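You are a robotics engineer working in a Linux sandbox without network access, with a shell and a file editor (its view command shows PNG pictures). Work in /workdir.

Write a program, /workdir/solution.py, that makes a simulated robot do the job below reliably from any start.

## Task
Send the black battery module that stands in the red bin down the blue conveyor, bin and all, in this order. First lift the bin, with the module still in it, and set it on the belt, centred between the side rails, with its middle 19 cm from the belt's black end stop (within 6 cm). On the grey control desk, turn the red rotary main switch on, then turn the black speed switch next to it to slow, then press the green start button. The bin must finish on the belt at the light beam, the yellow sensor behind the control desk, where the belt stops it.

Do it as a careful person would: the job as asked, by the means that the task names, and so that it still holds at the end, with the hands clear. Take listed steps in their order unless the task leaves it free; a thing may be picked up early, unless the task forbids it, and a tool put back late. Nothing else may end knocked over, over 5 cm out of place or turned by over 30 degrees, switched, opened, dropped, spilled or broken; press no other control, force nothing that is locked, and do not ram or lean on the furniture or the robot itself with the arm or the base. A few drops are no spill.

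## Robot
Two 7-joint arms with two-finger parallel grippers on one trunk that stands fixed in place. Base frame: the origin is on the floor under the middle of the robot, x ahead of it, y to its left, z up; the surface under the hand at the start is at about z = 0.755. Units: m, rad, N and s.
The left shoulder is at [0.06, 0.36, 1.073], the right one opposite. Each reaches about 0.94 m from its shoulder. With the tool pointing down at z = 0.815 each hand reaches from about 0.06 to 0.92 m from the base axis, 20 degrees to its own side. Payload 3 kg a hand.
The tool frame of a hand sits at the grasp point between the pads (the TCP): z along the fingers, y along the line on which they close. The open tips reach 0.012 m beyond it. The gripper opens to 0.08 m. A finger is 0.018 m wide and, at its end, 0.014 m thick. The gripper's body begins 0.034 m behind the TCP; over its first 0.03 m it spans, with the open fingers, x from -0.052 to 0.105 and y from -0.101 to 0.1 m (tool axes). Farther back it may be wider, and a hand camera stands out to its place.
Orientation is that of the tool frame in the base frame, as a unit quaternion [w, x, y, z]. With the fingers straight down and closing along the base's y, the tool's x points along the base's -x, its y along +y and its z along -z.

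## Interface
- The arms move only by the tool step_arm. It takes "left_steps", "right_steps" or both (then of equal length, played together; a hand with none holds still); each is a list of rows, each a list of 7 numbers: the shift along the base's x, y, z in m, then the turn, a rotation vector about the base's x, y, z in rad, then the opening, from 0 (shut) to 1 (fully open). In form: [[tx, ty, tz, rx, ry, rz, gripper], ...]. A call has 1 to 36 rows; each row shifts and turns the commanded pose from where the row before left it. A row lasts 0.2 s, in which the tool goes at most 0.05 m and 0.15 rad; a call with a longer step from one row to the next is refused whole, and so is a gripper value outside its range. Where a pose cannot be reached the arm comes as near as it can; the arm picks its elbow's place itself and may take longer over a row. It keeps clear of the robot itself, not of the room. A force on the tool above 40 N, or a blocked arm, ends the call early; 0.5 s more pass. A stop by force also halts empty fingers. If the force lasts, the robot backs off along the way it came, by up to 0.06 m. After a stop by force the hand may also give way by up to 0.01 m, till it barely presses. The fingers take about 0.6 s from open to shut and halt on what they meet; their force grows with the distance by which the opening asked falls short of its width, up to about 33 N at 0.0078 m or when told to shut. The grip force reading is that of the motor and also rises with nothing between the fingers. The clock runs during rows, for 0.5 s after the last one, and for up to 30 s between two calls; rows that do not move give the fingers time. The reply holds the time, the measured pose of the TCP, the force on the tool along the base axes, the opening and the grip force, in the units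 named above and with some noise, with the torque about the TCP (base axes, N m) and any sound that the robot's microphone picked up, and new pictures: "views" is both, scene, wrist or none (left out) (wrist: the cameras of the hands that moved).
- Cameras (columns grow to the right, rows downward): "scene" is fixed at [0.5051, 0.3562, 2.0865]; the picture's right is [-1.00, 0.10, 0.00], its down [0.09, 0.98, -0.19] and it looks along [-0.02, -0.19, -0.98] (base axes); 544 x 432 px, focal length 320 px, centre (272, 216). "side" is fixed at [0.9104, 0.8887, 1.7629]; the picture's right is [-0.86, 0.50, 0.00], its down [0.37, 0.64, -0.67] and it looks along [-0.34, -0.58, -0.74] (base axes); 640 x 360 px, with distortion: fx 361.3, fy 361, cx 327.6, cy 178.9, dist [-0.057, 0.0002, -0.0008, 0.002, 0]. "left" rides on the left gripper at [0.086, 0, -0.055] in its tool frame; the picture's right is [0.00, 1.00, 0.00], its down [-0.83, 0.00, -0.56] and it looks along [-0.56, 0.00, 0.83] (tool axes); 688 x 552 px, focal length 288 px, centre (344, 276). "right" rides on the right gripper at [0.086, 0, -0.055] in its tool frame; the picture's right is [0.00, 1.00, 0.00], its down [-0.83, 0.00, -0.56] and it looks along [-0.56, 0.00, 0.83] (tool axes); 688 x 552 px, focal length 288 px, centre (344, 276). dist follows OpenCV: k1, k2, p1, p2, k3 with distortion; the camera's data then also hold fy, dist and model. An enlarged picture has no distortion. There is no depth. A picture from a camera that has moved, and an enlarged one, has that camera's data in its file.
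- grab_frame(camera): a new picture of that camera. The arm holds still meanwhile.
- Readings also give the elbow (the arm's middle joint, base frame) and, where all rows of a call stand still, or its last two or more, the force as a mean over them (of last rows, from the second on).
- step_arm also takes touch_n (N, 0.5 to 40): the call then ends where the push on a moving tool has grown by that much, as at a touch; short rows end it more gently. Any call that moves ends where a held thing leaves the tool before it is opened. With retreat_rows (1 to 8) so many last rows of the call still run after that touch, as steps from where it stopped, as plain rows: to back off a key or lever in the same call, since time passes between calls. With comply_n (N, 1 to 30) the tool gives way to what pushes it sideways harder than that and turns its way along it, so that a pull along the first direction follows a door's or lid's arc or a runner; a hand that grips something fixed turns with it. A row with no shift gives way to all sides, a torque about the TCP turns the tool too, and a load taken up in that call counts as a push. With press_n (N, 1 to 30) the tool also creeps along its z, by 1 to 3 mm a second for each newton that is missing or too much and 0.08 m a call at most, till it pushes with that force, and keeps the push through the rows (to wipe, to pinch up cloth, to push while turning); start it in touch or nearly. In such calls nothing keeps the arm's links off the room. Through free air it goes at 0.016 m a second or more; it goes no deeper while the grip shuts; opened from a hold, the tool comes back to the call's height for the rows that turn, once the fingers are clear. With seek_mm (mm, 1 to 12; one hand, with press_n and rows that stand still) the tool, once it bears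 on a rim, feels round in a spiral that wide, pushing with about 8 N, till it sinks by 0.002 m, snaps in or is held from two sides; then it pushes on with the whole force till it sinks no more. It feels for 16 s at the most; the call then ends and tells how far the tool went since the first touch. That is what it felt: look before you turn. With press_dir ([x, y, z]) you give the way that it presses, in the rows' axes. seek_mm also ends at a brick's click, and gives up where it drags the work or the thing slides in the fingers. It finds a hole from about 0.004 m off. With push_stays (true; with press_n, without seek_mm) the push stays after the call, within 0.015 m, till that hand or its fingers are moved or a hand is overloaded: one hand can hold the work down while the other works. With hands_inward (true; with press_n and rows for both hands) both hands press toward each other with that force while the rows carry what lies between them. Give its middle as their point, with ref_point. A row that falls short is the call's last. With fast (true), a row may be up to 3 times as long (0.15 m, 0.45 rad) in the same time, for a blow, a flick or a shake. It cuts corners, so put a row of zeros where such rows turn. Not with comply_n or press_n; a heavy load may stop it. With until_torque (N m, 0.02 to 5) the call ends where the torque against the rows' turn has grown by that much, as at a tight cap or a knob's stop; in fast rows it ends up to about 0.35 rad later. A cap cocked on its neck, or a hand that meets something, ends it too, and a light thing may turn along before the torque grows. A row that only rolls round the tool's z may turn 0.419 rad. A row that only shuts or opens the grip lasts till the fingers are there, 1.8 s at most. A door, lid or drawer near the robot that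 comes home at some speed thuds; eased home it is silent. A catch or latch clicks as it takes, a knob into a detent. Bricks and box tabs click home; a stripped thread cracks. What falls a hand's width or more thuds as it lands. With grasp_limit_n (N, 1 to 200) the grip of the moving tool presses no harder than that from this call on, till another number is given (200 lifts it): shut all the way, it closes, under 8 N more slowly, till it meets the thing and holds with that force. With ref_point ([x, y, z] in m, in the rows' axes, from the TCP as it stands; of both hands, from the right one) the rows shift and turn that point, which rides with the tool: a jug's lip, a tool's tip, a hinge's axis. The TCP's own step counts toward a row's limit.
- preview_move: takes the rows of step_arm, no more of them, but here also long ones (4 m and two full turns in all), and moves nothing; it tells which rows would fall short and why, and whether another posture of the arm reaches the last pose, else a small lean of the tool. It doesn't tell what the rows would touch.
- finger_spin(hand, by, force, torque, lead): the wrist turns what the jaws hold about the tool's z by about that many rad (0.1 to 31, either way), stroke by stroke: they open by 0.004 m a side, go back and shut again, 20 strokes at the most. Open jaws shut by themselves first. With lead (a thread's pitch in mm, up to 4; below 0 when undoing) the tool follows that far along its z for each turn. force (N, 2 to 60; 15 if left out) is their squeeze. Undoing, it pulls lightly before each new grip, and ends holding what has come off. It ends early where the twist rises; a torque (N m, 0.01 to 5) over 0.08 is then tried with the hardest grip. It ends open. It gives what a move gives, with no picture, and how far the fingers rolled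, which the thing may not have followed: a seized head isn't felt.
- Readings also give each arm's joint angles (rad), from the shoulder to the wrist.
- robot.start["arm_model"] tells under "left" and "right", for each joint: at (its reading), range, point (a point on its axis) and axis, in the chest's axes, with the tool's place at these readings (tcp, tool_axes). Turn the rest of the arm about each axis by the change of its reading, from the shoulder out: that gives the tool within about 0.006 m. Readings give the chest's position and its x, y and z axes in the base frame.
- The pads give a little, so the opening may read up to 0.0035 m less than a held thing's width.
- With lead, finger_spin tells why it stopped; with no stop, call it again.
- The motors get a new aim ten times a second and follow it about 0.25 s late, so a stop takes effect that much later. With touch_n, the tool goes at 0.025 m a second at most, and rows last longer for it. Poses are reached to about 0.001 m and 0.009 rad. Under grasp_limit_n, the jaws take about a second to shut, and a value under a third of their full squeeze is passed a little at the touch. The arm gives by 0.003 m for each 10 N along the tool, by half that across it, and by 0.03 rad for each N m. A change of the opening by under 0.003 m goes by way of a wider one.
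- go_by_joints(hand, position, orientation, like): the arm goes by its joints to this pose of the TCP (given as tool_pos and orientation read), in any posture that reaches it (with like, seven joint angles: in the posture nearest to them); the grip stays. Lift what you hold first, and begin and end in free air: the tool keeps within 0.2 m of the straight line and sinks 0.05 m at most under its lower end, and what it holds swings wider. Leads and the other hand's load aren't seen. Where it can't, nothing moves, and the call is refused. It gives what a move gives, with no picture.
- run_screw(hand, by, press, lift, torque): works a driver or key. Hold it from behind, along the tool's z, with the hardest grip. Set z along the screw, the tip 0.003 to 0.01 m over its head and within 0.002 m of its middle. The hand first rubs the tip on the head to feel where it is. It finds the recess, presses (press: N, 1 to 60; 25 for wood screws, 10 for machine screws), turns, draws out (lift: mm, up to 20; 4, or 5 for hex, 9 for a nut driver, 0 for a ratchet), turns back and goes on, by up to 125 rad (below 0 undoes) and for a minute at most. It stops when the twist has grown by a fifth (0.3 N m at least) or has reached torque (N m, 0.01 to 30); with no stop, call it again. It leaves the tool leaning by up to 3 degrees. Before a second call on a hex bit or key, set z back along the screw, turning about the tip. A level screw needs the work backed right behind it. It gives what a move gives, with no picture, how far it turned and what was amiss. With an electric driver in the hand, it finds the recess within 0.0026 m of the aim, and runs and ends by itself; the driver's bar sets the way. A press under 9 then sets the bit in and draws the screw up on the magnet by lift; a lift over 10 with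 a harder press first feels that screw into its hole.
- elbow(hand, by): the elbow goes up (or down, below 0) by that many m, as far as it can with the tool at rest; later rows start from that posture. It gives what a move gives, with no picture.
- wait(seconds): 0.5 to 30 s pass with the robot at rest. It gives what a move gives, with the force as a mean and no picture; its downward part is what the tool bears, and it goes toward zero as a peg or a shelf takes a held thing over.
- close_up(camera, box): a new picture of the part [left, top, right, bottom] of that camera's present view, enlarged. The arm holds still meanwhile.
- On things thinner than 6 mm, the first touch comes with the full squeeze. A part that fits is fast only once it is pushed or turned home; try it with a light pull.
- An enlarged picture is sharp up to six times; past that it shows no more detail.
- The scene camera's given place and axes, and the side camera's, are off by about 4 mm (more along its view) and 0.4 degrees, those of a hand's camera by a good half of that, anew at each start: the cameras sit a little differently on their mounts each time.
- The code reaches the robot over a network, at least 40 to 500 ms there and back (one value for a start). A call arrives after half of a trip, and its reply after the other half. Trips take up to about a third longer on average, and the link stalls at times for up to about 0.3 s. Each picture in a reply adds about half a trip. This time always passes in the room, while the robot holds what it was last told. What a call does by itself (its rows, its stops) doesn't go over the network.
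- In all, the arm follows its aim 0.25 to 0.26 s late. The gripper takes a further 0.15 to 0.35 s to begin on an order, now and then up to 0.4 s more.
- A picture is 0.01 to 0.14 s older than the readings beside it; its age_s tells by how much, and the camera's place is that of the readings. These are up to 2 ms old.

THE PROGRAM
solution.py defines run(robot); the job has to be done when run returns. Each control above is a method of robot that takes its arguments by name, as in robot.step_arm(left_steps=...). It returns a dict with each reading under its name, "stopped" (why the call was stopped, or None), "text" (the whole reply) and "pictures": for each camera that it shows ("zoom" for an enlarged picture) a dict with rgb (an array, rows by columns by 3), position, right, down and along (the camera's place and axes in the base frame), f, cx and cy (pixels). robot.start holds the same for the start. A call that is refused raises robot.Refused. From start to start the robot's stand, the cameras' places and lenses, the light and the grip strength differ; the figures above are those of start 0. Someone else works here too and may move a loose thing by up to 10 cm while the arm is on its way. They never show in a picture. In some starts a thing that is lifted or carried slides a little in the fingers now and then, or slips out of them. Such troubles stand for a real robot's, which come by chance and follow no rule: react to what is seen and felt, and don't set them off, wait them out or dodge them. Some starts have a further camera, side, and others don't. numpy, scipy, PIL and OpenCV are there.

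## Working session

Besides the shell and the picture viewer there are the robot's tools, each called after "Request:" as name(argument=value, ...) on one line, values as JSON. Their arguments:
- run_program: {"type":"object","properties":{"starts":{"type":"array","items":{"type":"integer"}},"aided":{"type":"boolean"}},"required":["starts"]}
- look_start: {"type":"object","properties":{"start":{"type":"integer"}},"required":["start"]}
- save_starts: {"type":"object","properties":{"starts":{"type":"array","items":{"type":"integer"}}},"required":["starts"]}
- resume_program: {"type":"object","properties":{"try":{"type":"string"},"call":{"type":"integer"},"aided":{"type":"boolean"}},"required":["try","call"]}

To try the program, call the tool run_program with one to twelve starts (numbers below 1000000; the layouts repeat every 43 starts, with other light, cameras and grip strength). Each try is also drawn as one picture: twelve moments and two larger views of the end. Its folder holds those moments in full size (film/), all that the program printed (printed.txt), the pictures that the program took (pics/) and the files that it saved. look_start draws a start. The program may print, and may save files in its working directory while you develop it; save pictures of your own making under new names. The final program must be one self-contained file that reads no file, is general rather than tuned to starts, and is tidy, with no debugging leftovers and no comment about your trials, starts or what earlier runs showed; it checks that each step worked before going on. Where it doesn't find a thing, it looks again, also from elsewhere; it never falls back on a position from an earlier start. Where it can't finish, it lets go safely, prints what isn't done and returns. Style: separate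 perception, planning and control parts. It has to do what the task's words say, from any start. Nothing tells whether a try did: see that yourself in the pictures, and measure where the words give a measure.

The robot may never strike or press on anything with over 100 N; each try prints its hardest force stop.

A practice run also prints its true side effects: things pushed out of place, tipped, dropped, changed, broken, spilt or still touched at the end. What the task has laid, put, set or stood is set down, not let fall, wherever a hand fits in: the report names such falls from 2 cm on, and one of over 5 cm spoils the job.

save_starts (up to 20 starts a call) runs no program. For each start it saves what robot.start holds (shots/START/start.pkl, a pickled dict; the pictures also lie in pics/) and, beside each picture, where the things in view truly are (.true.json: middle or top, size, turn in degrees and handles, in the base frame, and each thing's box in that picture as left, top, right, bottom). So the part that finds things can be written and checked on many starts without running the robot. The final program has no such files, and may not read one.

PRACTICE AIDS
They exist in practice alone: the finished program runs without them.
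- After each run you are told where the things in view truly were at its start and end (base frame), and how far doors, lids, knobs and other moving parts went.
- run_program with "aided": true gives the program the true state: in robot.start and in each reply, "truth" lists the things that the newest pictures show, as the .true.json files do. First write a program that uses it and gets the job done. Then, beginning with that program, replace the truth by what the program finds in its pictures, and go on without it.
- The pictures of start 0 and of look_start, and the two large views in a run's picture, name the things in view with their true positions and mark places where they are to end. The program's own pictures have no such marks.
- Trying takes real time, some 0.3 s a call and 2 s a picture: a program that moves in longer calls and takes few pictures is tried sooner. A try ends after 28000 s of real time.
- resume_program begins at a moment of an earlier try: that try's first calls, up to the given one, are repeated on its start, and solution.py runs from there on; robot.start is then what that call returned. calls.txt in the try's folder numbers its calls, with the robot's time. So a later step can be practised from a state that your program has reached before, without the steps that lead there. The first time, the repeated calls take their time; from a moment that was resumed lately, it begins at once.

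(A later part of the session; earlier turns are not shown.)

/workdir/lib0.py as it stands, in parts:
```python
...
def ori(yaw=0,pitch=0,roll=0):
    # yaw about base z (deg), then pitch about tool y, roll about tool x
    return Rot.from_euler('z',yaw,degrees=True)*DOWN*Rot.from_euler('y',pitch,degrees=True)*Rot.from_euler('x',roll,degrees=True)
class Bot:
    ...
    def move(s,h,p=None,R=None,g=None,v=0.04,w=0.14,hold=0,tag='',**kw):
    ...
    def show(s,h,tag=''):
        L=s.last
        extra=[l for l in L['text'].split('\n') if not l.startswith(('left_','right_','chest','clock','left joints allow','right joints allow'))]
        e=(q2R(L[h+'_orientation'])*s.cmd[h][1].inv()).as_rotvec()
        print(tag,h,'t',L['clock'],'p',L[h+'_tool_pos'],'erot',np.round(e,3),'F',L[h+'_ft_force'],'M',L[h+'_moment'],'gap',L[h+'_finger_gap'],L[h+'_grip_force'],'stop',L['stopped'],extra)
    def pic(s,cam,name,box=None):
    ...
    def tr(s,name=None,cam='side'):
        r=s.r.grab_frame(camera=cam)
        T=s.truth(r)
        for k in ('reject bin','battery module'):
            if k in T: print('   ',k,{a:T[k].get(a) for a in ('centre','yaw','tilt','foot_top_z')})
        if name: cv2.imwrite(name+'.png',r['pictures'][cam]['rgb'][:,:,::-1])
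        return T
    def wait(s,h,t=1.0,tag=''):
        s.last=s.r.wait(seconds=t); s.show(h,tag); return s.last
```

View /workdir/pics/g1.png

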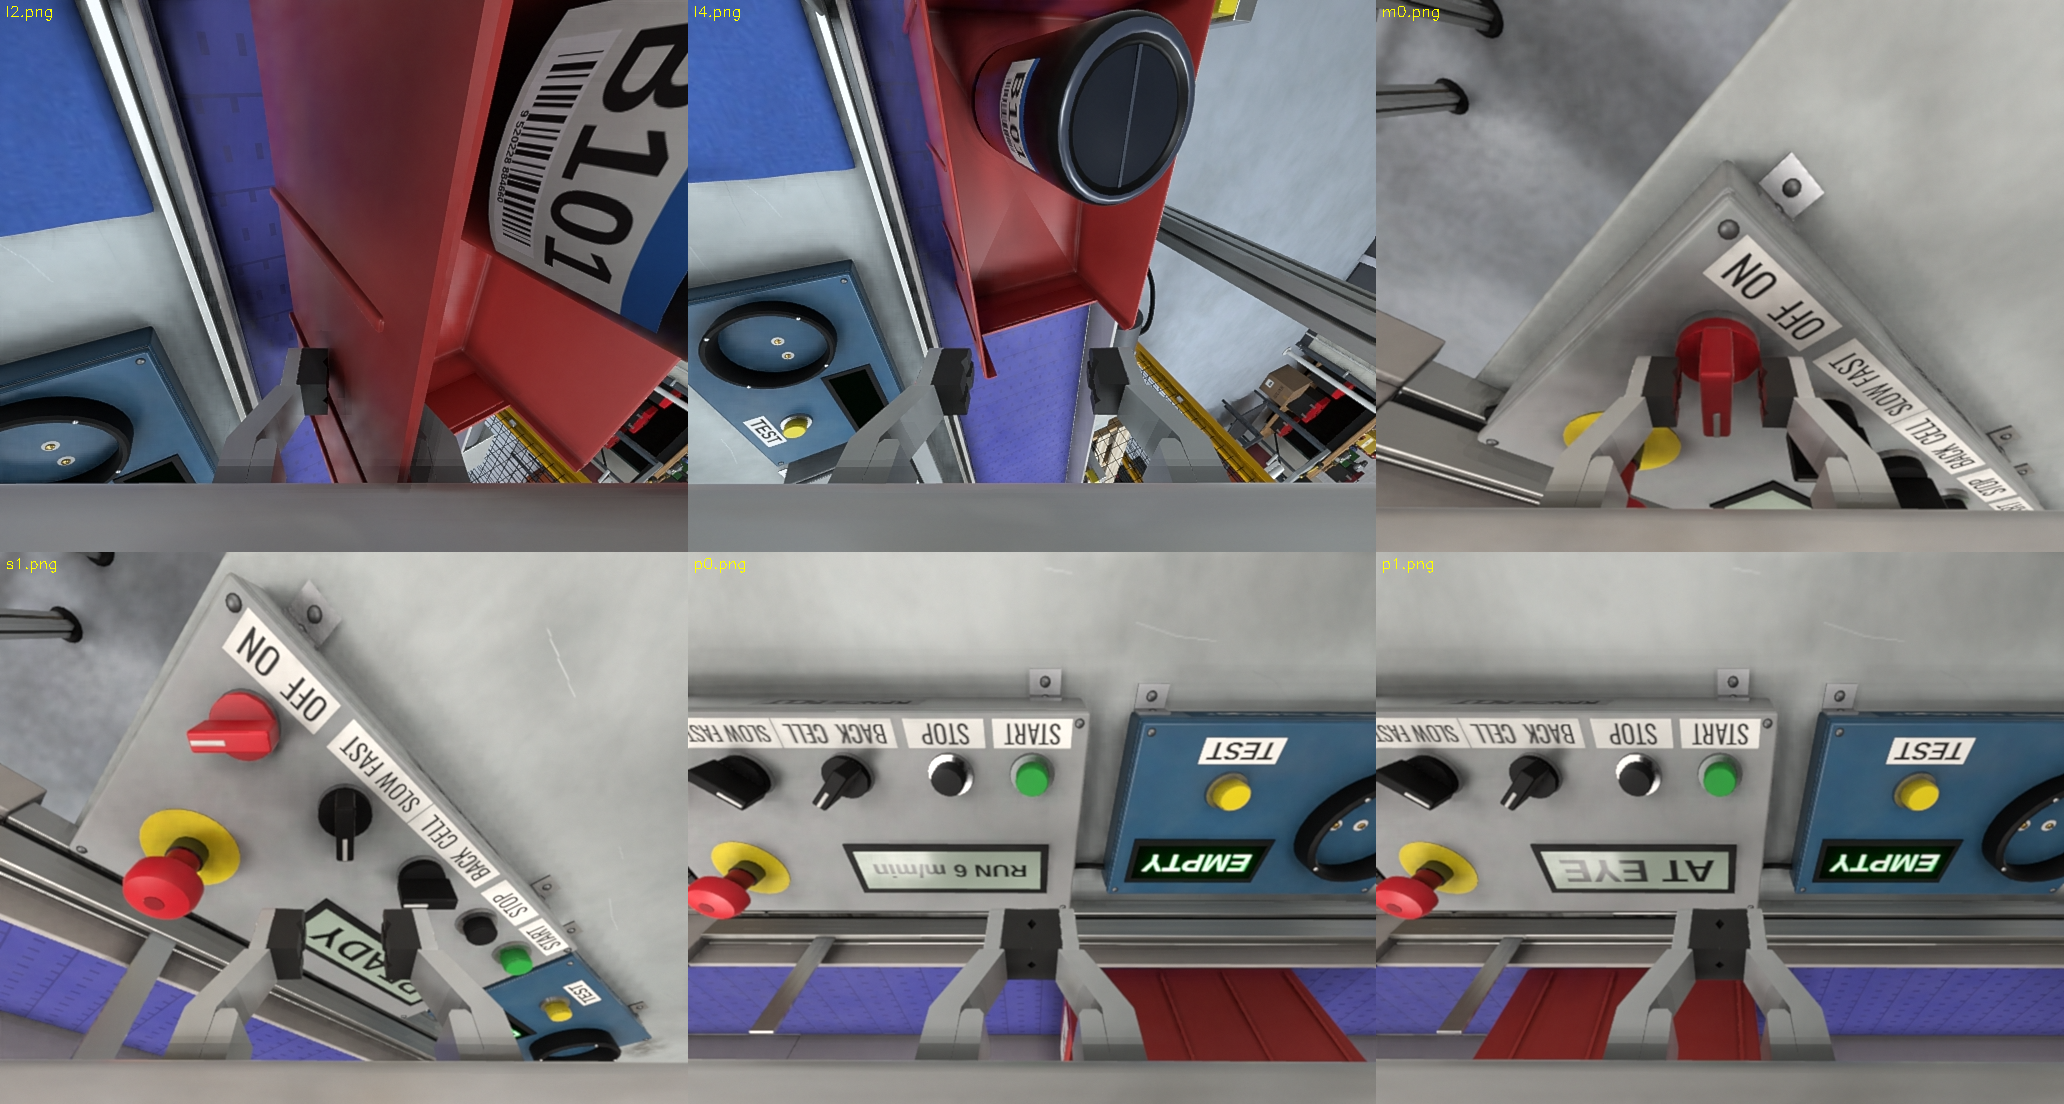

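```bash
cd /workdir; cat > e6.py <<'E'
def lean(th,tw=0,yaw=0): return Rot.from_euler('z',yaw,degrees=True)*Rot.from_euler('x',tw,degrees=True)*Rot.from_euler('y',-th,degrees=True)*ori(-90,0)
def run(robot):
    b=Bot(robot)
    T=b.tr(None,'scene'); c=np.array(T['reject bin']['centre']); goal=np.array(T['conveyor loading spot']['top'])
    b.move('left',[c[0]-0.08,c[1],1.08],lean(23),g=0.55)
    for k in range(3):
        T=b.tr('pre%d'%k,'left'); c=np.array(T['reject bin']['centre']); yaw=T['reject bin']['yaw']
        Z=Rot.from_euler('z',yaw,degrees=True)
        R=lean(23,0,yaw); g=c+Z.apply([-0.083,-0.002,0])-0.003*R.apply([0,0,1])
        b.move('left',[g[0],g[1],[1.0,0.93,0.875][k]],R,v=0.03)
    b.tr('pre3','left')
    b.move('left',[g[0],g[1],0.84],v=0.002,touch_n=4)
    p=np.array(b.last['left_tool_pos'])+[0,0,0.0005]
    b.move('left',p,g=0,hold=3)
    b.move('left',p+[0,0,0.01],v=0.004)
    b.move('left',p+[0,0,0.035],lean(24.5,3,yaw),v=0.005)
    b.wait('left',1); b.tr('l0','left')
    z=p[2]+0.035
    pts=[np.array([p[0],p[1],z]),np.array([goal[0]-0.084,p[1],z]),np.array([goal[0]-0.084,goal[1],z])]
    k=0
    for A,B in zip(pts,pts[1:]):
        for t in np.linspace(0,1,4)[1:]:
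            k+=1
            b.move('left',A+(B-A)*t,lean(24.5,3),v=0.02); b.tr('l%d'%k,'left')
    b.move('left',pts[-1]-[0,0,0.065],v=0.003,touch_n=5); b.tr('down','left')
    b.move('left',g=0.55,hold=3)
    b.move('left',np.array(b.last['left_tool_pos'])+[0,0,0.15]); b.tr('up','left')
E
sed -i "s/'stop',L\['stopped'\],extra/'stop',L['stopped'] and L['stopped'][:110],[e for e in extra if not e.startswith('stopped')]/" lib0.py; cat lib0.py e6.py > solution.py
```

```text
(no output)
```

Request:
run_program(starts=[1,2,3,4,5,6], aided=true)

```text
start 1: the program ran to its end; ended at 43 s after 32 calls; force stops 0; side effects: none; picture: runs/010_start1/film.png
truly, at the start (base frame, m): reject bin middle [0.58, 0.7, 0.831], turned 0.0 degrees; conveyor loading spot top [0.835, 0.28, 0.76], turned -90.0 degrees; bench main switch middle [0.505, -0.44, 0.769], turned to -45.0 degrees (shut -45.0, open 45.0); belt speed switch middle [0.505, -0.37, 0.769], turned to 45.0 degrees (shut -45.0, open 45.0); belt start button middle [0.505, -0.16, 0.765], slid to -0.0 (shut 0.0, open 0.004); conveyor light beam top [0.835, -0.32, 0.76], turned -90.0 degrees; bench emergency stop middle [0.6, -0.42, 0.789], slid to 0.0 (shut 0.0, open 0.008); belt direction switch middle [0.505, -0.295, 0.769], turned to 45.0 degrees (shut -45.0, open 45.0); belt stop button middle [0.505, -0.22, 0.765], slid to -0.0 (shut 0.0, open 0.004); battery module middle [0.58, 0.77, 0.855], turned -90.0 degrees
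truly, at the end (base frame, m): reject bin middle [0.836, 0.281, 0.82], turned 0.0 degrees; conveyor loading spot top [0.835, 0.28, 0.76], turned -90.0 degrees; bench main switch middle [0.505, -0.44, 0.769], turned to -45.0 degrees (shut -45.0, open 45.0); belt speed switch middle [0.505, -0.37, 0.769], turned to 45.0 degrees (shut -45.0, open 45.0); belt start button middle [0.505, -0.16, 0.765], slid to -0.0 (shut 0.0, open 0.004); conveyor light beam top [0.835, -0.32, 0.76], turned -90.0 degrees; battery module middle [0.836, 0.351, 0.844], turned -90.0 degrees; rag middle [0.62, 0.36, 0.708], its own corners [[0.557, 0.424, 0.706], [0.556, 0.418, 0.708], [0.56, 0.418, 0.709], [0.563, 0.422, 0.711]], 27% lying open; bench emergency stop middle [0.6, -0.42, 0.789], slid to 0.0 (shut 0.0, open 0.008); belt direction switch middle [0.505, -0.295, 0.769], turned to 45.0 degrees (shut -45.0, open 45.0); sprung contact pin middle [0.56, 0.135, 0.739], slid to -0.0 (shut 0.0, open 0.003); belt stop button middle [0.505, -0.22, 0.765], slid to -0.0 (shut 0.0, open 0.004); test button middle [0.525, 0.0, 0.75], slid to -0.0 (shut 0.0, open 0.004)
truly, parts that move: bench main switch turns from -45 (shut) to 45 (open) degrees: -45 at the start, -45 to -45 on the way, -45 at the end; belt speed switch turns from -45 (shut) to 45 (open) degrees: 45 at the start, 45 to 45 on the way, 45 at the end; belt start button slides from 0 (shut) to 4 (open) mm: -0 at the start, -0 to -0 on the way, -0 at the end; bench emergency stop slides from 0 (shut) to 8 (open) mm: 0 at the start, 0 to 0 on the way, 0 at the end; belt direction switch turns from -45 (shut) to 45 (open) degrees: 45 at the start, 45 to 45 on the way, 45 at the end; belt stop button slides from 0 (shut) to 4 (open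) mm: -0 at the start, -0 to -0 on the way, -0 at the end; charger switch turns from -45 (shut) to 45 (open) degrees: -45 at the start, -45 to -45 on the way, -45 at the end; test button slides from 0 (shut) to 4 (open) mm: -0 at the start, -0 to -0 on the way, -0 at the end
'centre': [0.75, 0.7, 0.867], 'yaw': 0.0, 'tilt': 2, 'foot_top_z': [0.803, 0.931]}
    battery module {'centre': [0.75, 0.77, 0.893], 'yaw': -90.0, 'tilt': 2, 'foot_top_z': [0.812, 0.974]}
 left t 26.0 p [0.7514, 0.6993, 0.8894] erot [-0.  0. -0.] F [0.4, 0.1, -9.7] M [-0.5, 0.83, 0.03] gap 0.0101 29.8 stop None []
    reject bin {'centre': [0.835, 0.702, 0.867], 'yaw': 0.0, 'tilt': 2, 'foot_top_z': [0.802, 0.931]}
    battery module {'centre': [0.835, 0.771, 0.892], 'yaw': -90.0, 'tilt': 2, 'foot_top_z': [0.811, 0.974]}
 left t 29.2 p [0.7507, 0.5591, 0.8895] erot [ 0.    -0.    -0.002] F [0.2, 0.2, -10.5] M [-0.45, 0.89, 0.0] gap 0.0101 30.0 stop None []
    reject bin {'centre': [0.835, 0.562, 0.867], 'yaw': 0.0, 'tilt': 1, 'foot_top_z': [0.803, 0.931]}
    battery module {'centre': [0.835, 0.631, 0.893], 'yaw': -90.0, 'tilt': 1, 'foot_top_z': [0.812, 0.974]}
 left t 31.6 p [0.7517, 0.4209, 0.889] erot [ 0.001 -0.001  0.   ] F [0.6, 1.4, -10.5] M [-0.53, 0.88, -0.01] gap 0.0101 29.9 stop None []
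    reject bin {'centre': [0.835, 0.422, 0.867], 'yaw': 0.0, 'tilt': 1, 'foot_top_z': [0.803, 0.931]}
    battery module {'centre': [0.835, 0.492, 0.892], 'yaw': -90.0, 'tilt': 1, 'foot_top_z': [0.811, 0.974]}
 left t 34.1 p [0.7503, 0.2809, 0.8907] erot [ 0.001 -0.001  0.   ] F [0.4, 1.0, -10.8] M [-0.52, 0.87, 0.01] gap 0.0101 30.1 stop None []
    reject bin {'centre': [0.834, 0.282, 0.868], 'yaw': 0.0, 'tilt': 1, 'foot_top_z': [0.805, 0.931]}
    battery module {'centre': [0.834, 0.351, 0.893], 'yaw': -90.0, 'tilt': 1, 'foot_top_z': [0.812, 0.974]}
 left t 38.6 p [0.7516, 0.2789, 0.8438] erot [-0.  0. -0.] F [-1.7, 0.1, -7.4] M [-0.84, 0.88, -0.06] gap 0.0103 29.5 stop stopped in row 17 (left hand): the force on the tool changed by as much as was asked; the commanded pose now l []
    reject bin {'centre': [0.835, 0.281, 0.821], 'yaw': 0.0, 'tilt': 0, 'foot_top_z': [0.76, 0.881]}
    battery module {'centre': [0.836, 0.351, 0.845], 'yaw': -90.0, 'tilt': 0, 'foot_top_z': [0.764, 0.925]}
 left t 41.6 p [0.7511, 0.2788, 0.8435] erot [-0.001 -0.002 -0.002] F [0.6, 0.8, -0.1] M [0.04, 0.04, 0.02] gap 0.0442 0.0 stop None []
 left t 43.1 p [0.7514, 0.2801, 0.9915] erot [-0.002 -0.    -0.002] F [-0.6, 0.0, -0.4] M [-0.01, 0.04, 0.01] gap 0.0442 0.1 stop None []
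    reject bin {'centre': [0.836, 0.281, 0.82], 'yaw': 0.0, 'tilt': 0, 'foot_top_z': [0.76, 0.88]}
    battery module {'centre': [0.836, 0.351, 0.844], 'yaw': -90.0, 'tilt': 0, 'foot_top_z': [0.764, 0.924]}

start 2: the program ran to its end; ended at 43 s after 32 calls; force stops 0; side effects: none; picture: runs/010_start2/film.png
truly, at the start (base frame, m): reject bin middle [0.58, 0.65, 0.831], turned 0.0 degrees; conveyor loading spot top [0.835, 0.23, 0.76], turned -90.0 degrees; bench main switch middle [0.505, -0.49, 0.769], turned to -45.0 degrees (shut -45.0, open 45.0); belt speed switch middle [0.505, -0.42, 0.769], turned to 45.0 degrees (shut -45.0, open 45.0); belt start button middle [0.505, -0.21, 0.765], slid to -0.0 (shut 0.0, open 0.004); conveyor light beam top [0.835, -0.37, 0.76], turned -90.0 degrees; test button middle [0.525, -0.05, 0.75], slid to -0.0 (shut 0.0, open 0.004); belt direction switch middle [0.505, -0.345, 0.769], turned to 45.0 degrees (shut -45.0, open 45.0); belt stop button middle [0.505, -0.27, 0.765], slid to -0.0 (shut 0.0, open 0.004); bench emergency stop middle [0.6, -0.47, 0.789], slid to 0.0 (shut 0.0, open 0.008); rag middle [0.62, 0.31, 0.708], its own corners [[0.557, 0.374, 0.706], [0.556, 0.368, 0.708], [0.56, 0.368, 0.709], [0.563, 0.372, 0.711]], 27% lying open
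truly, at the end (base frame, m): reject bin middle [0.836, 0.224, 0.82], turned 0.0 degrees; conveyor loading spot top [0.835, 0.23, 0.76], turned -90.0 degrees; bench main switch middle [0.505, -0.49, 0.769], turned to -45.0 degrees (shut -45.0, open 45.0); belt speed switch middle [0.505, -0.42, 0.769], turned to 45.0 degrees (shut -45.0, open 45.0); belt start button middle [0.505, -0.21, 0.765], slid to -0.0 (shut 0.0, open 0.004); conveyor light beam top [0.835, -0.37, 0.76], turned -90.0 degrees; battery module middle [0.836, 0.297, 0.844], turned -89.0 degrees; belt direction switch middle [0.505, -0.345, 0.769], turned to 45.0 degrees (shut -45.0, open 45.0); rag middle [0.62, 0.31, 0.708], its own corners [[0.557, 0.374, 0.706], [0.556, 0.368, 0.708], [0.56, 0.368, 0.709], [0.563, 0.372, 0.711]], 27% lying open; belt stop button middle [0.505, -0.27, 0.765], slid to -0.0 (shut 0.0, open 0.004); bench emergency stop middle [0.6, -0.47, 0.789], slid to 0.0 (shut 0.0, open 0.008); test button middle [0.525, -0.05, 0.75], slid to -0.0 (shut 0.0, open 0.004)
truly, parts that move: bench main switch turns from -45 (shut) to 45 (open) degrees: -45 at the start, -45 to -45 on the way, -45 at the end; belt speed switch turns from -45 (shut) to 45 (open) degrees: 45 at the start, 45 to 45 on the way, 45 at the end; belt start button slides from 0 (shut) to 4 (open) mm: -0 at the start, -0 to -0 on the way, -0 at the end; test button slides from 0 (shut) to 4 (open) mm: -0 at the start, -0 to -0 on the way, -0 at the end; belt direction switch turns from -45 (shut) to 45 (open) degrees: 45 at the start, 45 to 45 on the way, 45 at the end; belt stop button slides from 0 (shut) to 4 (open) mm: -0 at the start, -0 to -0 on the way, -0 at the end; bench emergency stop slides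 from 0 (shut) to 8 (open) mm: 0 at the start, 0 to 0 on the way, 0 at the end; charger switch turns from -45 (shut) to 45 (open) degrees: -45 at the start, -45 to -45 on the way, -45 at the end
0.647, 0.864], 'yaw': 0.0, 'tilt': 3, 'foot_top_z': [0.796, 0.933]}
    battery module {'centre': [0.751, 0.718, 0.884], 'yaw': -90.0, 'tilt': 3, 'foot_top_z': [0.801, 0.966]}
 left t 26.5 p [0.7526, 0.6478, 0.8892] erot [ 0.     0.003 -0.003] F [0.3, -0.5, -9.0] M [-0.41, 0.81, -0.01] gap 0.0105 32.8 stop None []
    reject bin {'centre': [0.836, 0.646, 0.863], 'yaw': 0.0, 'tilt': 4, 'foot_top_z': [0.794, 0.933]}
    battery module {'centre': [0.837, 0.718, 0.882], 'yaw': -90.0, 'tilt': 4, 'foot_top_z': [0.799, 0.965]}
 left t 29.0 p [0.7522, 0.5091, 0.8901] erot [ 0.     0.006 -0.003] F [0.1, 1.7, -9.6] M [-0.47, 0.83, -0.01] gap 0.0105 33.5 stop None []
    reject bin {'centre': [0.836, 0.506, 0.865], 'yaw': 0.0, 'tilt': 4, 'foot_top_z': [0.795, 0.935]}
    battery module {'centre': [0.837, 0.578, 0.884], 'yaw': -90.0, 'tilt': 4, 'foot_top_z': [0.801, 0.967]}
 left t 31.7 p [0.7509, 0.3693, 0.8896] erot [ 0.     0.006 -0.003] F [0.1, 0.0, -9.9] M [-0.44, 0.81, 0.03] gap 0.0105 33.0 stop None []
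    reject bin {'centre': [0.835, 0.367, 0.864], 'yaw': -1.0, 'tilt': 5, 'foot_top_z': [0.792, 0.936]}
    battery module {'centre': [0.836, 0.439, 0.882], 'yaw': -90.0, 'tilt': 5, 'foot_top_z': [0.799, 0.966]}
 left t 34.4 p [0.7511, 0.2304, 0.8901] erot [-0.001 -0.003 -0.008] F [0.4, 0.0, -11.1] M [-0.47, 0.84, 0.01] gap 0.01 33.1 stop None []
    reject bin {'centre': [0.835, 0.228, 0.866], 'yaw': -1.0, 'tilt': 5, 'foot_top_z': [0.793, 0.938]}
    battery module {'centre': [0.836, 0.3, 0.883], 'yaw': -91.0, 'tilt': 5, 'foot_top_z': [0.8, 0.967]}
 left t 38.3 p [0.7514, 0.2305, 0.8551] erot [ 0.017 -0.003  0.   ] F [-1.4, 0.8, -8.8] M [-0.22, 0.88, 0.06] gap 0.01 32.6 stop stopped in row 14 (left hand): the force on the tool changed by as much as was asked; the commanded pose now l []
    reject bin {'centre': [0.836, 0.229, 0.831], 'yaw': 0.0, 'tilt': 4, 'foot_top_z': [0.76, 0.902]}
    battery module {'centre': [0.836, 0.3, 0.849], 'yaw': -90.0, 'tilt': 4, 'foot_top_z': [0.766, 0.933]}
 left t 41.3 p [0.7525, 0.2297, 0.8539] erot [-0.017  0.003 -0.004] F [0.0, -0.3, -1.1] M [0.0, 0.01, -0.02] gap 0.0442 0.0 stop None []
 left t 42.9 p [0.7519, 0.2296, 1.0019] erot [-0.017  0.003 -0.002] F [-0.6, 0.3, 0.2] M [-0.03, 0.04, -0.03] gap 0.0442 0.0 stop None []
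    reject bin {'centre': [0.836, 0.224, 0.82], 'yaw': 0.0, 'tilt': 0, 'foot_top_z': [0.76, 0.88]}
    battery module {'centre': [0.836, 0.297, 0.844], 'yaw': -89.0, 'tilt': 0, 'foot_top_z': [0.764, 0.924]}

start 3: the program ran to its end; ended at 41 s after 32 calls; force stops 0; side effects: none; picture: runs/010_start3/film.png
truly, at the start (base frame, m): reject bin middle [0.58, 0.6, 0.831], turned 0.0 degrees; conveyor loading spot top [0.835, 0.18, 0.76], turned -90.0 degrees; bench main switch middle [0.505, -0.54, 0.769], turned to -45.0 degrees (shut -45.0, open 45.0); belt speed switch middle [0.505, -0.47, 0.769], turned to 45.0 degrees (shut -45.0, open 45.0); belt start button middle [0.505, -0.26, 0.765], slid to -0.0 (shut 0.0, open 0.004); conveyor light beam top [0.835, -0.42, 0.76], turned -90.0 degrees; battery module middle [0.58, 0.67, 0.855], turned -90.0 degrees; belt direction switch middle [0.505, -0.395, 0.769], turned to 45.0 degrees (shut -45.0, open 45.0); belt stop button middle [0.505, -0.32, 0.765], slid to -0.0 (shut 0.0, open 0.004); bench emergency stop middle [0.6, -0.52, 0.789], slid to 0.0 (shut 0.0, open 0.008); small wooden pallet middle [0.65, 0.65, 0.738], turned -90.0 degrees
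truly, at the end (base frame, m): reject bin middle [0.831, 0.157, 0.82], turned 0.0 degrees; conveyor loading spot top [0.835, 0.18, 0.76], turned -90.0 degrees; bench main switch middle [0.505, -0.54, 0.769], turned to -45.0 degrees (shut -45.0, open 45.0); belt speed switch middle [0.505, -0.47, 0.769], turned to 45.0 degrees (shut -45.0, open 45.0); belt start button middle [0.505, -0.26, 0.765], slid to -0.0 (shut 0.0, open 0.004); conveyor light beam top [0.835, -0.42, 0.76], turned -90.0 degrees; battery module middle [0.84, 0.23, 0.844], turned -87.0 degrees; belt direction switch middle [0.505, -0.395, 0.769], turned to 45.0 degrees (shut -45.0, open 45.0); belt stop button middle [0.505, -0.32, 0.765], slid to -0.0 (shut 0.0, open 0.004); bench emergency stop middle [0.6, -0.52, 0.789], slid to 0.0 (shut 0.0, open 0.008); rag middle [0.62, 0.26, 0.708], its own corners [[0.557, 0.324, 0.706], [0.556, 0.318, 0.708], [0.56, 0.318, 0.709], [0.563, 0.322, 0.711]], 27% lying open
truly, parts that move: bench main switch turns from -45 (shut) to 45 (open) degrees: -45 at the start, -45 to -45 on the way, -45 at the end; belt speed switch turns from -45 (shut) to 45 (open) degrees: 45 at the start, 45 to 45 on the way, 45 at the end; belt start button slides from 0 (shut) to 4 (open) mm: -0 at the start, -0 to -0 on the way, -0 at the end; belt direction switch turns from -45 (shut) to 45 (open) degrees: 45 at the start, 45 to 45 on the way, 45 at the end; belt stop button slides from 0 (shut) to 4 (open) mm: -0 at the start, -0 to -0 on the way, -0 at the end; bench emergency stop slides from 0 (shut) to 8 (open) mm: 0 at the start, 0 to 0 on the way, 0 at the end; test button slides from 0 (shut) to 4 (open) mm: -0 at the start, -0 to -0 on the way, -0 at the end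; sprung contact pin slides from 0 (shut) to 3 (open) mm: -0 at the start, -0 to -0 on the way, -0 at the end
, 0.6, 0.867], 'yaw': 0.0, 'tilt': 2, 'foot_top_z': [0.802, 0.933]}
    battery module {'centre': [0.752, 0.669, 0.894], 'yaw': -90.0, 'tilt': 2, 'foot_top_z': [0.812, 0.975]}
 left t 26.2 p [0.751, 0.5974, 0.8911] erot [-0.002 -0.001 -0.001] F [1.0, 1.0, -9.3] M [-0.52, 0.83, 0.01] gap 0.0106 27.2 stop None []
    reject bin {'centre': [0.835, 0.6, 0.868], 'yaw': 0.0, 'tilt': 2, 'foot_top_z': [0.803, 0.933]}
    battery module {'centre': [0.835, 0.669, 0.895], 'yaw': -90.0, 'tilt': 2, 'foot_top_z': [0.813, 0.976]}
 left t 29.5 p [0.7508, 0.4568, 0.8901] erot [-0.002 -0.001 -0.001] F [0.1, 0.3, -10.1] M [-0.47, 0.82, -0.02] gap 0.0106 27.4 stop None []
    reject bin {'centre': [0.835, 0.456, 0.864], 'yaw': 0.0, 'tilt': 6, 'foot_top_z': [0.79, 0.938]}
    battery module {'centre': [0.835, 0.528, 0.881], 'yaw': -90.0, 'tilt': 6, 'foot_top_z': [0.797, 0.965]}
 left t 31.8 p [0.7483, 0.3201, 0.8906] erot [ 0.001 -0.004  0.001] F [-2.7, 0.9, -6.5] M [-0.08, 0.57, 0.08] gap 0.0106 27.3 stop None []
    reject bin {'centre': [0.833, 0.316, 0.864], 'yaw': 0.0, 'tilt': 9, 'foot_top_z': [0.782, 0.945]}
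    battery module {'centre': [0.833, 0.396, 0.875], 'yaw': -90.0, 'tilt': 9, 'foot_top_z': [0.789, 0.961]}
 left t 35.0 p [0.7505, 0.1788, 0.8907] erot [-0.005 -0.006 -0.006] F [-2.5, 0.0, -8.6] M [-0.32, 0.66, -0.01] gap 0.0127 26.8 stop None []
    reject bin {'centre': [0.832, 0.173, 0.852], 'yaw': 0.0, 'tilt': 12, 'foot_top_z': [0.758, 0.945]}
    battery module {'centre': [0.837, 0.266, 0.857], 'yaw': -89.0, 'tilt': 12, 'foot_top_z': [0.767, 0.948]}
 left t 36.2 p [0.7507, 0.1797, 0.8904] erot [-0.004 -0.004 -0.003] F [0.2, 0.5, -8.5] M [-0.35, 0.68, 0.1] gap 0.0121 27.3 stop stopped in row 2 (left hand): the force on the tool changed by as much as was asked; the commanded pose now li []
    reject bin {'centre': [0.833, 0.173, 0.853], 'yaw': 0.0, 'tilt': 13, 'foot_top_z': [0.759, 0.947]}
    battery module {'centre': [0.837, 0.267, 0.857], 'yaw': -89.0, 'tilt': 13, 'foot_top_z': [0.766, 0.947]}
 left t 39.1 p [0.7511, 0.179, 0.8906] erot [0.006 0.003 0.001] F [-0.7, -0.2, 0.9] M [0.01, 0.01, -0.01] gap 0.0442 0.0 stop None []
 left t 40.6 p [0.7518, 0.1794, 1.0416] erot [0.006 0.003 0.001] F [-0.8, -0.1, -0.5] M [0.02, 0.02, 0.03] gap 0.0442 0.1 stop None []
    reject bin {'centre': [0.831, 0.157, 0.82], 'yaw': 0.0, 'tilt': 0, 'foot_top_z': [0.76, 0.88]}
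    battery module {'centre': [0.84, 0.23, 0.844], 'yaw': -87.0, 'tilt': 0, 'foot_top_z': [0.764, 0.924]}

start 4: the program ran to its end; ended at 57 s after 32 calls; force stops 0; side effects: none; picture: runs/010_start4/film.png
truly, at the start (base frame, m): reject bin middle [0.58, 0.7, 0.831], turned 0.0 degrees; conveyor loading spot top [0.835, 0.28, 0.76], turned -90.0 degrees; bench main switch middle [0.505, -0.44, 0.769], turned to -45.0 degrees (shut -45.0, open 45.0); belt speed switch middle [0.505, -0.37, 0.769], turned to 45.0 degrees (shut -45.0, open 45.0); belt start button middle [0.505, -0.16, 0.765], slid to -0.0 (shut 0.0, open 0.004); conveyor light beam top [0.835, -0.32, 0.76], turned -90.0 degrees; belt direction switch middle [0.505, -0.295, 0.769], turned to 45.0 degrees (shut -45.0, open 45.0); bench emergency stop middle [0.6, -0.42, 0.789], slid to 0.0 (shut 0.0, open 0.008); belt stop button middle [0.505, -0.22, 0.765], slid to -0.0 (shut 0.0, open 0.004); battery module middle [0.58, 0.77, 0.855], turned -90.0 degrees
truly, at the end (base frame, m): reject bin middle [0.837, 0.282, 0.82], turned 0.0 degrees; conveyor loading spot top [0.835, 0.28, 0.76], turned -90.0 degrees; bench main switch middle [0.505, -0.44, 0.769], turned to -45.0 degrees (shut -45.0, open 45.0); belt speed switch middle [0.505, -0.37, 0.769], turned to 45.0 degrees (shut -45.0, open 45.0); belt start button middle [0.505, -0.16, 0.765], slid to -0.0 (shut 0.0, open 0.004); conveyor light beam top [0.835, -0.32, 0.76], turned -90.0 degrees; battery module middle [0.836, 0.351, 0.844], turned -90.0 degrees; rag middle [0.62, 0.36, 0.708], its own corners [[0.557, 0.424, 0.706], [0.556, 0.418, 0.708], [0.56, 0.418, 0.709], [0.563, 0.422, 0.711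]], 27% lying open; belt direction switch middle [0.505, -0.295, 0.769], turned to 45.0 degrees (shut -45.0, open 45.0); bench emergency stop middle [0.6, -0.42, 0.789], slid to 0.0 (shut 0.0, open 0.008); sprung contact pin middle [0.56, 0.135, 0.739], slid to -0.0 (shut 0.0, open 0.003); belt stop button middle [0.505, -0.22, 0.765], slid to -0.0 (shut 0.0, open 0.004); test button middle [0.525, 0.0, 0.75], slid to -0.0 (shut 0.0, open 0.004)
truly, parts that move: bench main switch turns from -45 (shut) to 45 (open) degrees: -45 at the start, -45 to -45 on the way, -45 at the end; belt speed switch turns from -45 (shut) to 45 (open) degrees: 45 at the start, 45 to 45 on the way, 45 at the end; belt start button slides from 0 (shut) to 4 (open) mm: -0 at the start, -0 to -0 on the way, -0 at the end; belt direction switch turns from -45 (shut) to 45 (open) degrees: 45 at the start, 45 to 45 on the way, 45 at the end; bench emergency stop slides from 0 (shut) to 8 (open) mm: 0 at the start, 0 to 0 on the way, 0 at the end; belt stop button slides from 0 (shut) to 4 (open) mm: -0 at the start, -0 to -0 on the way, -0 at the end; charger switch turns from -45 (shut) to 45 (open) degrees: -45 at the start, -45 to -45 on the way, -45 at the end; test button slides from 0 (shut) to 4 (open) mm: -0 at the start, -0 to -0 on the way, -0 at the end
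tre': [0.75, 0.701, 0.869], 'yaw': 0.0, 'tilt': 3, 'foot_top_z': [0.8, 0.938]}
    battery module {'centre': [0.75, 0.77, 0.896], 'yaw': -90.0, 'tilt': 3, 'foot_top_z': [0.813, 0.979]}
 left t 33.9 p [0.7512, 0.6986, 0.891] erot [0.003 0.006 0.   ] F [-0.8, 0.6, -9.8] M [-0.49, 0.81, 0.02] gap 0.0097 37.3 stop None []
    reject bin {'centre': [0.835, 0.701, 0.869], 'yaw': 0.0, 'tilt': 3, 'foot_top_z': [0.802, 0.937]}
    battery module {'centre': [0.835, 0.769, 0.896], 'yaw': -90.0, 'tilt': 3, 'foot_top_z': [0.813, 0.979]}
 left t 38.0 p [0.7505, 0.5574, 0.8906] erot [0.002 0.006 0.002] F [0.6, 0.1, -10.9] M [-0.46, 0.87, 0.02] gap 0.0097 36.9 stop None []
    reject bin {'centre': [0.835, 0.56, 0.869], 'yaw': 0.0, 'tilt': 2, 'foot_top_z': [0.802, 0.935]}
    battery module {'centre': [0.834, 0.629, 0.895], 'yaw': -90.0, 'tilt': 2, 'foot_top_z': [0.813, 0.978]}
 left t 41.3 p [0.7533, 0.4184, 0.89] erot [0.004 0.004 0.002] F [0.3, 1.9, -10.9] M [-0.53, 0.88, -0.03] gap 0.0097 37.4 stop None []
    reject bin {'centre': [0.837, 0.42, 0.868], 'yaw': 0.0, 'tilt': 2, 'foot_top_z': [0.802, 0.934]}
    battery module {'centre': [0.837, 0.489, 0.894], 'yaw': -90.0, 'tilt': 2, 'foot_top_z': [0.812, 0.976]}
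 left t 44.5 p [0.751, 0.2791, 0.8898] erot [0.002 0.003 0.002] F [1.2, -0.4, -10.7] M [-0.5, 0.84, 0.0] gap 0.0098 37.9 stop None []
    reject bin {'centre': [0.835, 0.281, 0.867], 'yaw': 0.0, 'tilt': 2, 'foot_top_z': [0.802, 0.933]}
    battery module {'centre': [0.835, 0.35, 0.893], 'yaw': -90.0, 'tilt': 2, 'foot_top_z': [0.811, 0.975]}
 left t 50.0 p [0.7507, 0.2791, 0.8442] erot [-0.002  0.007  0.002] F [-0.2, 0.1, -10.5] M [-0.47, 0.85, -0.01] gap 0.0102 36.9 stop stopped in row 18 (left hand): the force on the tool changed by as much as was asked; the commanded pose now l []
    reject bin {'centre': [0.835, 0.281, 0.821], 'yaw': 0.0, 'tilt': 0, 'foot_top_z': [0.761, 0.882]}
    battery module {'centre': [0.835, 0.351, 0.845], 'yaw': -90.0, 'tilt': 0, 'foot_top_z': [0.765, 0.926]}
 left t 53.8 p [0.7515, 0.2795, 0.844] erot [ 0.006 -0.003  0.001] F [0.6, 0.3, -0.8] M [-0.01, 0.02, 0.03] gap 0.0444 0.1 stop None []
 left t 55.7 p [0.7521, 0.2788, 0.9953] erot [ 0.006 -0.002 -0.   ] F [1.2, -0.1, -0.9] M [-0.01, 0.03, 0.04] gap 0.0444 0.0 stop None []
    reject bin {'centre': [0.837, 0.282, 0.82], 'yaw': 0.0, 'tilt': 0, 'foot_top_z': [0.76, 0.88]}
    battery module {'centre': [0.836, 0.351, 0.844], 'yaw': -90.0, 'tilt': 0, 'foot_top_z': [0.764, 0.924]}

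start 5: the program ran to its end; ended at 50 s after 32 calls; force stops 0; side effects: none; picture: runs/010_start5/film.png
truly, at the start (base frame, m): reject bin middle [0.58, 0.65, 0.831], turned 0.0 degrees; conveyor loading spot top [0.835, 0.23, 0.76], turned -90.0 degrees; bench main switch middle [0.505, -0.49, 0.769], turned to -45.0 degrees (shut -45.0, open 45.0); belt speed switch middle [0.505, -0.42, 0.769], turned to 45.0 degrees (shut -45.0, open 45.0); belt start button middle [0.505, -0.21, 0.765], slid to -0.0 (shut 0.0, open 0.004); conveyor light beam top [0.835, -0.37, 0.76], turned -90.0 degrees; test button middle [0.525, -0.05, 0.75], slid to -0.0 (shut 0.0, open 0.004); bench emergency stop middle [0.6, -0.47, 0.789], slid to 0.0 (shut 0.0, open 0.008); belt direction switch middle [0.505, -0.345, 0.769], turned to 45.0 degrees (shut -45.0, open 45.0); belt stop button middle [0.505, -0.27, 0.765], slid to -0.0 (shut 0.0, open 0.004)
truly, at the end (base frame, m): reject bin middle [0.831, 0.211, 0.82], turned 1.0 degrees; conveyor loading spot top [0.835, 0.23, 0.76], turned -90.0 degrees; bench main switch middle [0.505, -0.49, 0.769], turned to -45.0 degrees (shut -45.0, open 45.0); belt speed switch middle [0.505, -0.42, 0.769], turned to 45.0 degrees (shut -45.0, open 45.0); belt start button middle [0.505, -0.21, 0.765], slid to -0.0 (shut 0.0, open 0.004); conveyor light beam top [0.835, -0.37, 0.76], turned -90.0 degrees; battery module middle [0.839, 0.283, 0.844], turned -86.0 degrees; bench emergency stop middle [0.6, -0.47, 0.789], slid to 0.0 (shut 0.0, open 0.008); belt direction switch middle [0.505, -0.345, 0.769], turned to 45.0 degrees (shut -45.0, open 45.0); belt stop button middle [0.505, -0.27, 0.765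], slid to -0.0 (shut 0.0, open 0.004); rag middle [0.62, 0.31, 0.708], its own corners [[0.557, 0.374, 0.706], [0.556, 0.368, 0.708], [0.56, 0.368, 0.709], [0.563, 0.372, 0.711]], 27% lying open
truly, parts that move: bench main switch turns from -45 (shut) to 45 (open) degrees: -45 at the start, -45 to -45 on the way, -45 at the end; belt speed switch turns from -45 (shut) to 45 (open) degrees: 45 at the start, 45 to 45 on the way, 45 at the end; belt start button slides from 0 (shut) to 4 (open) mm: -0 at the start, -0 to -0 on the way, -0 at the end; test button slides from 0 (shut) to 4 (open) mm: -0 at the start, -0 to -0 on the way, -0 at the end; bench emergency stop slides from 0 (shut) to 8 (open) mm: 0 at the start, 0 to 0 on the way, 0 at the end; belt direction switch turns from -45 (shut) to 45 (open) degrees: 45 at the start, 45 to 45 on the way, 45 at the end; belt stop button slides from 0 (shut) to 4 (open) mm: -0 at the start, -0 to -0 on the way, -0 at the end; charger switch turns from -45 (shut) to 45 (open) degrees: -45 at the start, -45 to -45 on the way, -45 at the end
.858], 'yaw': -1.0, 'tilt': 11, 'foot_top_z': [0.77, 0.945]}
    battery module {'centre': [0.751, 0.717, 0.868], 'yaw': -91.0, 'tilt': 11, 'foot_top_z': [0.78, 0.956]}
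 left t 32.2 p [0.7509, 0.6487, 0.8903] erot [ 0.003  0.003 -0.004] F [1.1, -0.8, -10.0] M [-0.37, 0.88, 0.03] gap 0.0117 20.9 stop None []
    reject bin {'centre': [0.834, 0.642, 0.858], 'yaw': -1.0, 'tilt': 11, 'foot_top_z': [0.769, 0.947]}
    battery module {'centre': [0.836, 0.716, 0.868], 'yaw': -91.0, 'tilt': 11, 'foot_top_z': [0.78, 0.957]}
 left t 35.3 p [0.75, 0.508, 0.8906] erot [ 0.003  0.003 -0.004] F [-0.7, -1.2, -9.7] M [-0.3, 0.78, 0.04] gap 0.0118 20.7 stop None []
    reject bin {'centre': [0.833, 0.502, 0.858], 'yaw': -1.0, 'tilt': 12, 'foot_top_z': [0.767, 0.949]}
    battery module {'centre': [0.836, 0.577, 0.867], 'yaw': -91.0, 'tilt': 12, 'foot_top_z': [0.778, 0.956]}
 left t 38.2 p [0.75, 0.3712, 0.8941] erot [ 0.019 -0.009 -0.008] F [0.3, 1.8, -0.3] M [0.25, 0.43, 0.08] gap 0.0108 20.6 stop None []
    reject bin {'centre': [0.834, 0.366, 0.864], 'yaw': -1.0, 'tilt': 10, 'foot_top_z': [0.781, 0.948]}
    battery module {'centre': [0.84, 0.46, 0.873], 'yaw': -90.0, 'tilt': 10, 'foot_top_z': [0.786, 0.959]}
 left t 41.4 p [0.7511, 0.2314, 0.8913] erot [-0.004  0.004 -0.001] F [-0.6, -0.1, -8.9] M [-0.36, 0.75, 0.07] gap 0.0124 20.5 stop None []
    reject bin {'centre': [0.833, 0.226, 0.853], 'yaw': -1.0, 'tilt': 13, 'foot_top_z': [0.758, 0.947]}
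    battery module {'centre': [0.84, 0.32, 0.858], 'yaw': -90.0, 'tilt': 13, 'foot_top_z': [0.767, 0.948]}
 left t 43.5 p [0.7518, 0.2307, 0.8891] erot [ 0.006 -0.003 -0.001] F [0.4, 0.9, -9.0] M [-0.29, 0.6, 0.04] gap 0.0122 21.7 stop stopped in row 3 (left hand): the force on the tool changed by as much as was asked; the commanded pose now li []
    reject bin {'centre': [0.834, 0.226, 0.852], 'yaw': 0.0, 'tilt': 13, 'foot_top_z': [0.759, 0.946]}
    battery module {'centre': [0.84, 0.32, 0.857], 'yaw': -89.0, 'tilt': 13, 'foot_top_z': [0.766, 0.947]}
 left t 47.1 p [0.7524, 0.2303, 0.8885] erot [-0.001  0.001 -0.   ] F [0.1, 0.1, 0.5] M [0.01, 0.02, -0.02] gap 0.0442 0.1 stop None []
 left t 48.9 p [0.7526, 0.2295, 1.038] erot [-0.002  0.003 -0.002] F [0.5, 0.0, -0.5] M [-0.01, 0.02, -0.01] gap 0.0442 0.0 stop None []
    reject bin {'centre': [0.831, 0.211, 0.82], 'yaw': 1.0, 'tilt': 0, 'foot_top_z': [0.76, 0.88]}
    battery module {'centre': [0.839, 0.283, 0.844], 'yaw': -86.0, 'tilt': 0, 'foot_top_z': [0.764, 0.924]}

start 6: the program ran to its end; ended at 41 s after 32 calls; force stops 0; side effects: none; picture: runs/010_start6/film.png
truly, at the start (base frame, m): reject bin middle [0.58, 0.6, 0.831], turned 0.0 degrees; conveyor loading spot top [0.835, 0.18, 0.76], turned -90.0 degrees; bench main switch middle [0.505, -0.54, 0.769], turned to -45.0 degrees (shut -45.0, open 45.0); belt speed switch middle [0.505, -0.47, 0.769], turned to 45.0 degrees (shut -45.0, open 45.0); belt start button middle [0.505, -0.26, 0.765], slid to -0.0 (shut 0.0, open 0.004); conveyor light beam top [0.835, -0.42, 0.76], turned -90.0 degrees; test button middle [0.525, -0.1, 0.75], slid to -0.0 (shut 0.0, open 0.004); belt direction switch middle [0.505,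 -0.395, 0.769], turned to 45.0 degrees (shut -45.0, open 45.0); belt stop button middle [0.505, -0.32, 0.765], slid to -0.0 (shut 0.0, open 0.004); bench emergency stop middle [0.6, -0.52, 0.789], slid to 0.0 (shut 0.0, open 0.008); rag middle [0.62, 0.26, 0.708], its own corners [[0.557, 0.324, 0.706], [0.556, 0.318, 0.708], [0.56, 0.318, 0.709], [0.563, 0.322, 0.711]], 27% lying open
truly, at the end (base frame, m): reject bin middle [0.833, 0.179, 0.82], turned 0.0 degrees; conveyor loading spot top [0.835, 0.18, 0.76], turned -90.0 degrees; bench main switch middle [0.505, -0.54, 0.769], turned to -45.0 degrees (shut -45.0, open 45.0); belt speed switch middle [0.505, -0.47, 0.769], turned to 45.0 degrees (shut -45.0, open 45.0); belt start button middle [0.505, -0.26, 0.765], slid to -0.0 (shut 0.0, open 0.004); conveyor light beam top [0.835, -0.42, 0.76], turned -90.0 degrees; battery module middle [0.834, 0.25, 0.844], turned -90.0 degrees; rag middle [0.62, 0.26, 0.708], its own corners [[0.557, 0.324, 0.706], [0.556, 0.318, 0.708], [0.56, 0.318, 0.709], [0.563, 0.322, 0.711]], 27% lying open; belt direction switch middle [0.505, -0.395, 0.769], turned to 45.0 degrees (shut -45.0, open 45.0); sprung contact pin middle [0.56, 0.035, 0.739], slid to -0.0 (shut 0.0, open 0.003); belt stop button middle [0.505, -0.32, 0.765], slid to -0.0 (shut 0.0, open 0.004); bench emergency stop middle [0.6, -0.52, 0.789], slid to 0.0 (shut 0.0, open 0.008); test button middle [0.525, -0.1, 0.75], slid to -0.0 (shut 0.0, open 0.004)
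truly, parts that move: bench main switch turns from -45 (shut) to 45 (open) degrees: -45 at the start, -45 to -45 on the way, -45 at the end; belt speed switch turns from -45 (shut) to 45 (open) degrees: 45 at the start, 45 to 45 on the way, 45 at the end; belt start button slides from 0 (shut) to 4 (open) mm: -0 at the start, -0 to -0 on the way, -0 at the end; test button slides from 0 (shut) to 4 (open) mm: -0 at the start, -0 to -0 on the way, -0 at the end; belt direction switch turns from -45 (shut) to 45 (open) degrees: 45 at the start, 45 to 45 on the way, 45 at the end; belt stop button slides from 0 (shut) to 4 (open) mm: -0 at the start, -0 to -0 on the way, -0 at the end; bench emergency stop slides from 0 (shut) to 8 (open) mm: 0 at the start, 0 to 0 on the way, 0 at the end; charger switch turns from -45 (shut) to 45 (open) degrees: -45 at the start, -45 to -45 on the way, -45 at the end
, 0.6, 0.868], 'yaw': 0.0, 'tilt': 1, 'foot_top_z': [0.806, 0.931]}
    battery module {'centre': [0.751, 0.67, 0.891], 'yaw': -90.0, 'tilt': 1, 'foot_top_z': [0.81, 0.972]}
 left t 25.4 p [0.749, 0.5978, 0.8906] erot [-0.     0.006 -0.   ] F [-1.8, -0.9, -10.2] M [-0.48, 0.81, -0.02] gap 0.0105 28.2 stop None []
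    reject bin {'centre': [0.833, 0.598, 0.866], 'yaw': 0.0, 'tilt': 1, 'foot_top_z': [0.803, 0.929]}
    battery module {'centre': [0.834, 0.669, 0.889], 'yaw': -90.0, 'tilt': 1, 'foot_top_z': [0.808, 0.97]}
 left t 27.8 p [0.7498, 0.458, 0.8892] erot [ 0.     0.006 -0.001] F [0.0, 1.3, -10.5] M [-0.51, 0.85, -0.01] gap 0.0105 28.3 stop None []
    reject bin {'centre': [0.834, 0.459, 0.865], 'yaw': 0.0, 'tilt': 1, 'foot_top_z': [0.802, 0.929]}
    battery module {'centre': [0.834, 0.529, 0.887], 'yaw': -90.0, 'tilt': 1, 'foot_top_z': [0.806, 0.968]}
 left t 30.3 p [0.7504, 0.319, 0.8926] erot [-0.003  0.006 -0.001] F [-0.7, 0.7, -10.2] M [-0.45, 0.8, -0.01] gap 0.0105 27.7 stop None []
    reject bin {'centre': [0.834, 0.32, 0.868], 'yaw': 0.0, 'tilt': 2, 'foot_top_z': [0.804, 0.933]}
    battery module {'centre': [0.835, 0.39, 0.89], 'yaw': -90.0, 'tilt': 2, 'foot_top_z': [0.809, 0.971]}
 left t 32.5 p [0.75, 0.1809, 0.8883] erot [-0.001  0.005 -0.002] F [0.4, 0.7, -10.5] M [-0.48, 0.8, -0.01] gap 0.0105 28.0 stop None []
    reject bin {'centre': [0.834, 0.181, 0.864], 'yaw': 0.0, 'tilt': 2, 'foot_top_z': [0.798, 0.929]}
    battery module {'centre': [0.835, 0.252, 0.885], 'yaw': -90.0, 'tilt': 2, 'foot_top_z': [0.803, 0.967]}
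 left t 36.9 p [0.7491, 0.1801, 0.8477] erot [ 0.016  0.001 -0.001] F [0.0, 0.1, -8.9] M [-0.17, 0.84, -0.02] gap 0.0105 28.3 stop stopped in row 17 (left hand): the force on the tool changed by as much as was asked; the commanded pose now l []
    reject bin {'centre': [0.833, 0.181, 0.824], 'yaw': -1.0, 'tilt': 2, 'foot_top_z': [0.76, 0.888]}
    battery module {'centre': [0.834, 0.251, 0.846], 'yaw': -91.0, 'tilt': 2, 'foot_top_z': [0.765, 0.927]}
 left t 39.6 p [0.7499, 0.1797, 0.8471] erot [-0.013  0.002 -0.001] F [0.4, 0.7, -0.7] M [0.01, 0.05, -0.01] gap 0.0443 0.1 stop None []
 left t 41.1 p [0.7504, 0.1794, 0.9986] erot [-0.013  0.004 -0.001] F [0.5, 0.4, -1.0] M [0.01, 0.0, -0.01] gap 0.0443 0.0 stop None []
    reject bin {'centre': [0.833, 0.179, 0.82], 'yaw': 0.0, 'tilt': 0, 'foot_top_z': [0.76, 0.88]}
    battery module {'centre': [0.834, 0.25, 0.844], 'yaw': -90.0, 'tilt': 0, 'foot_top_z': [0.764, 0.924]}
```

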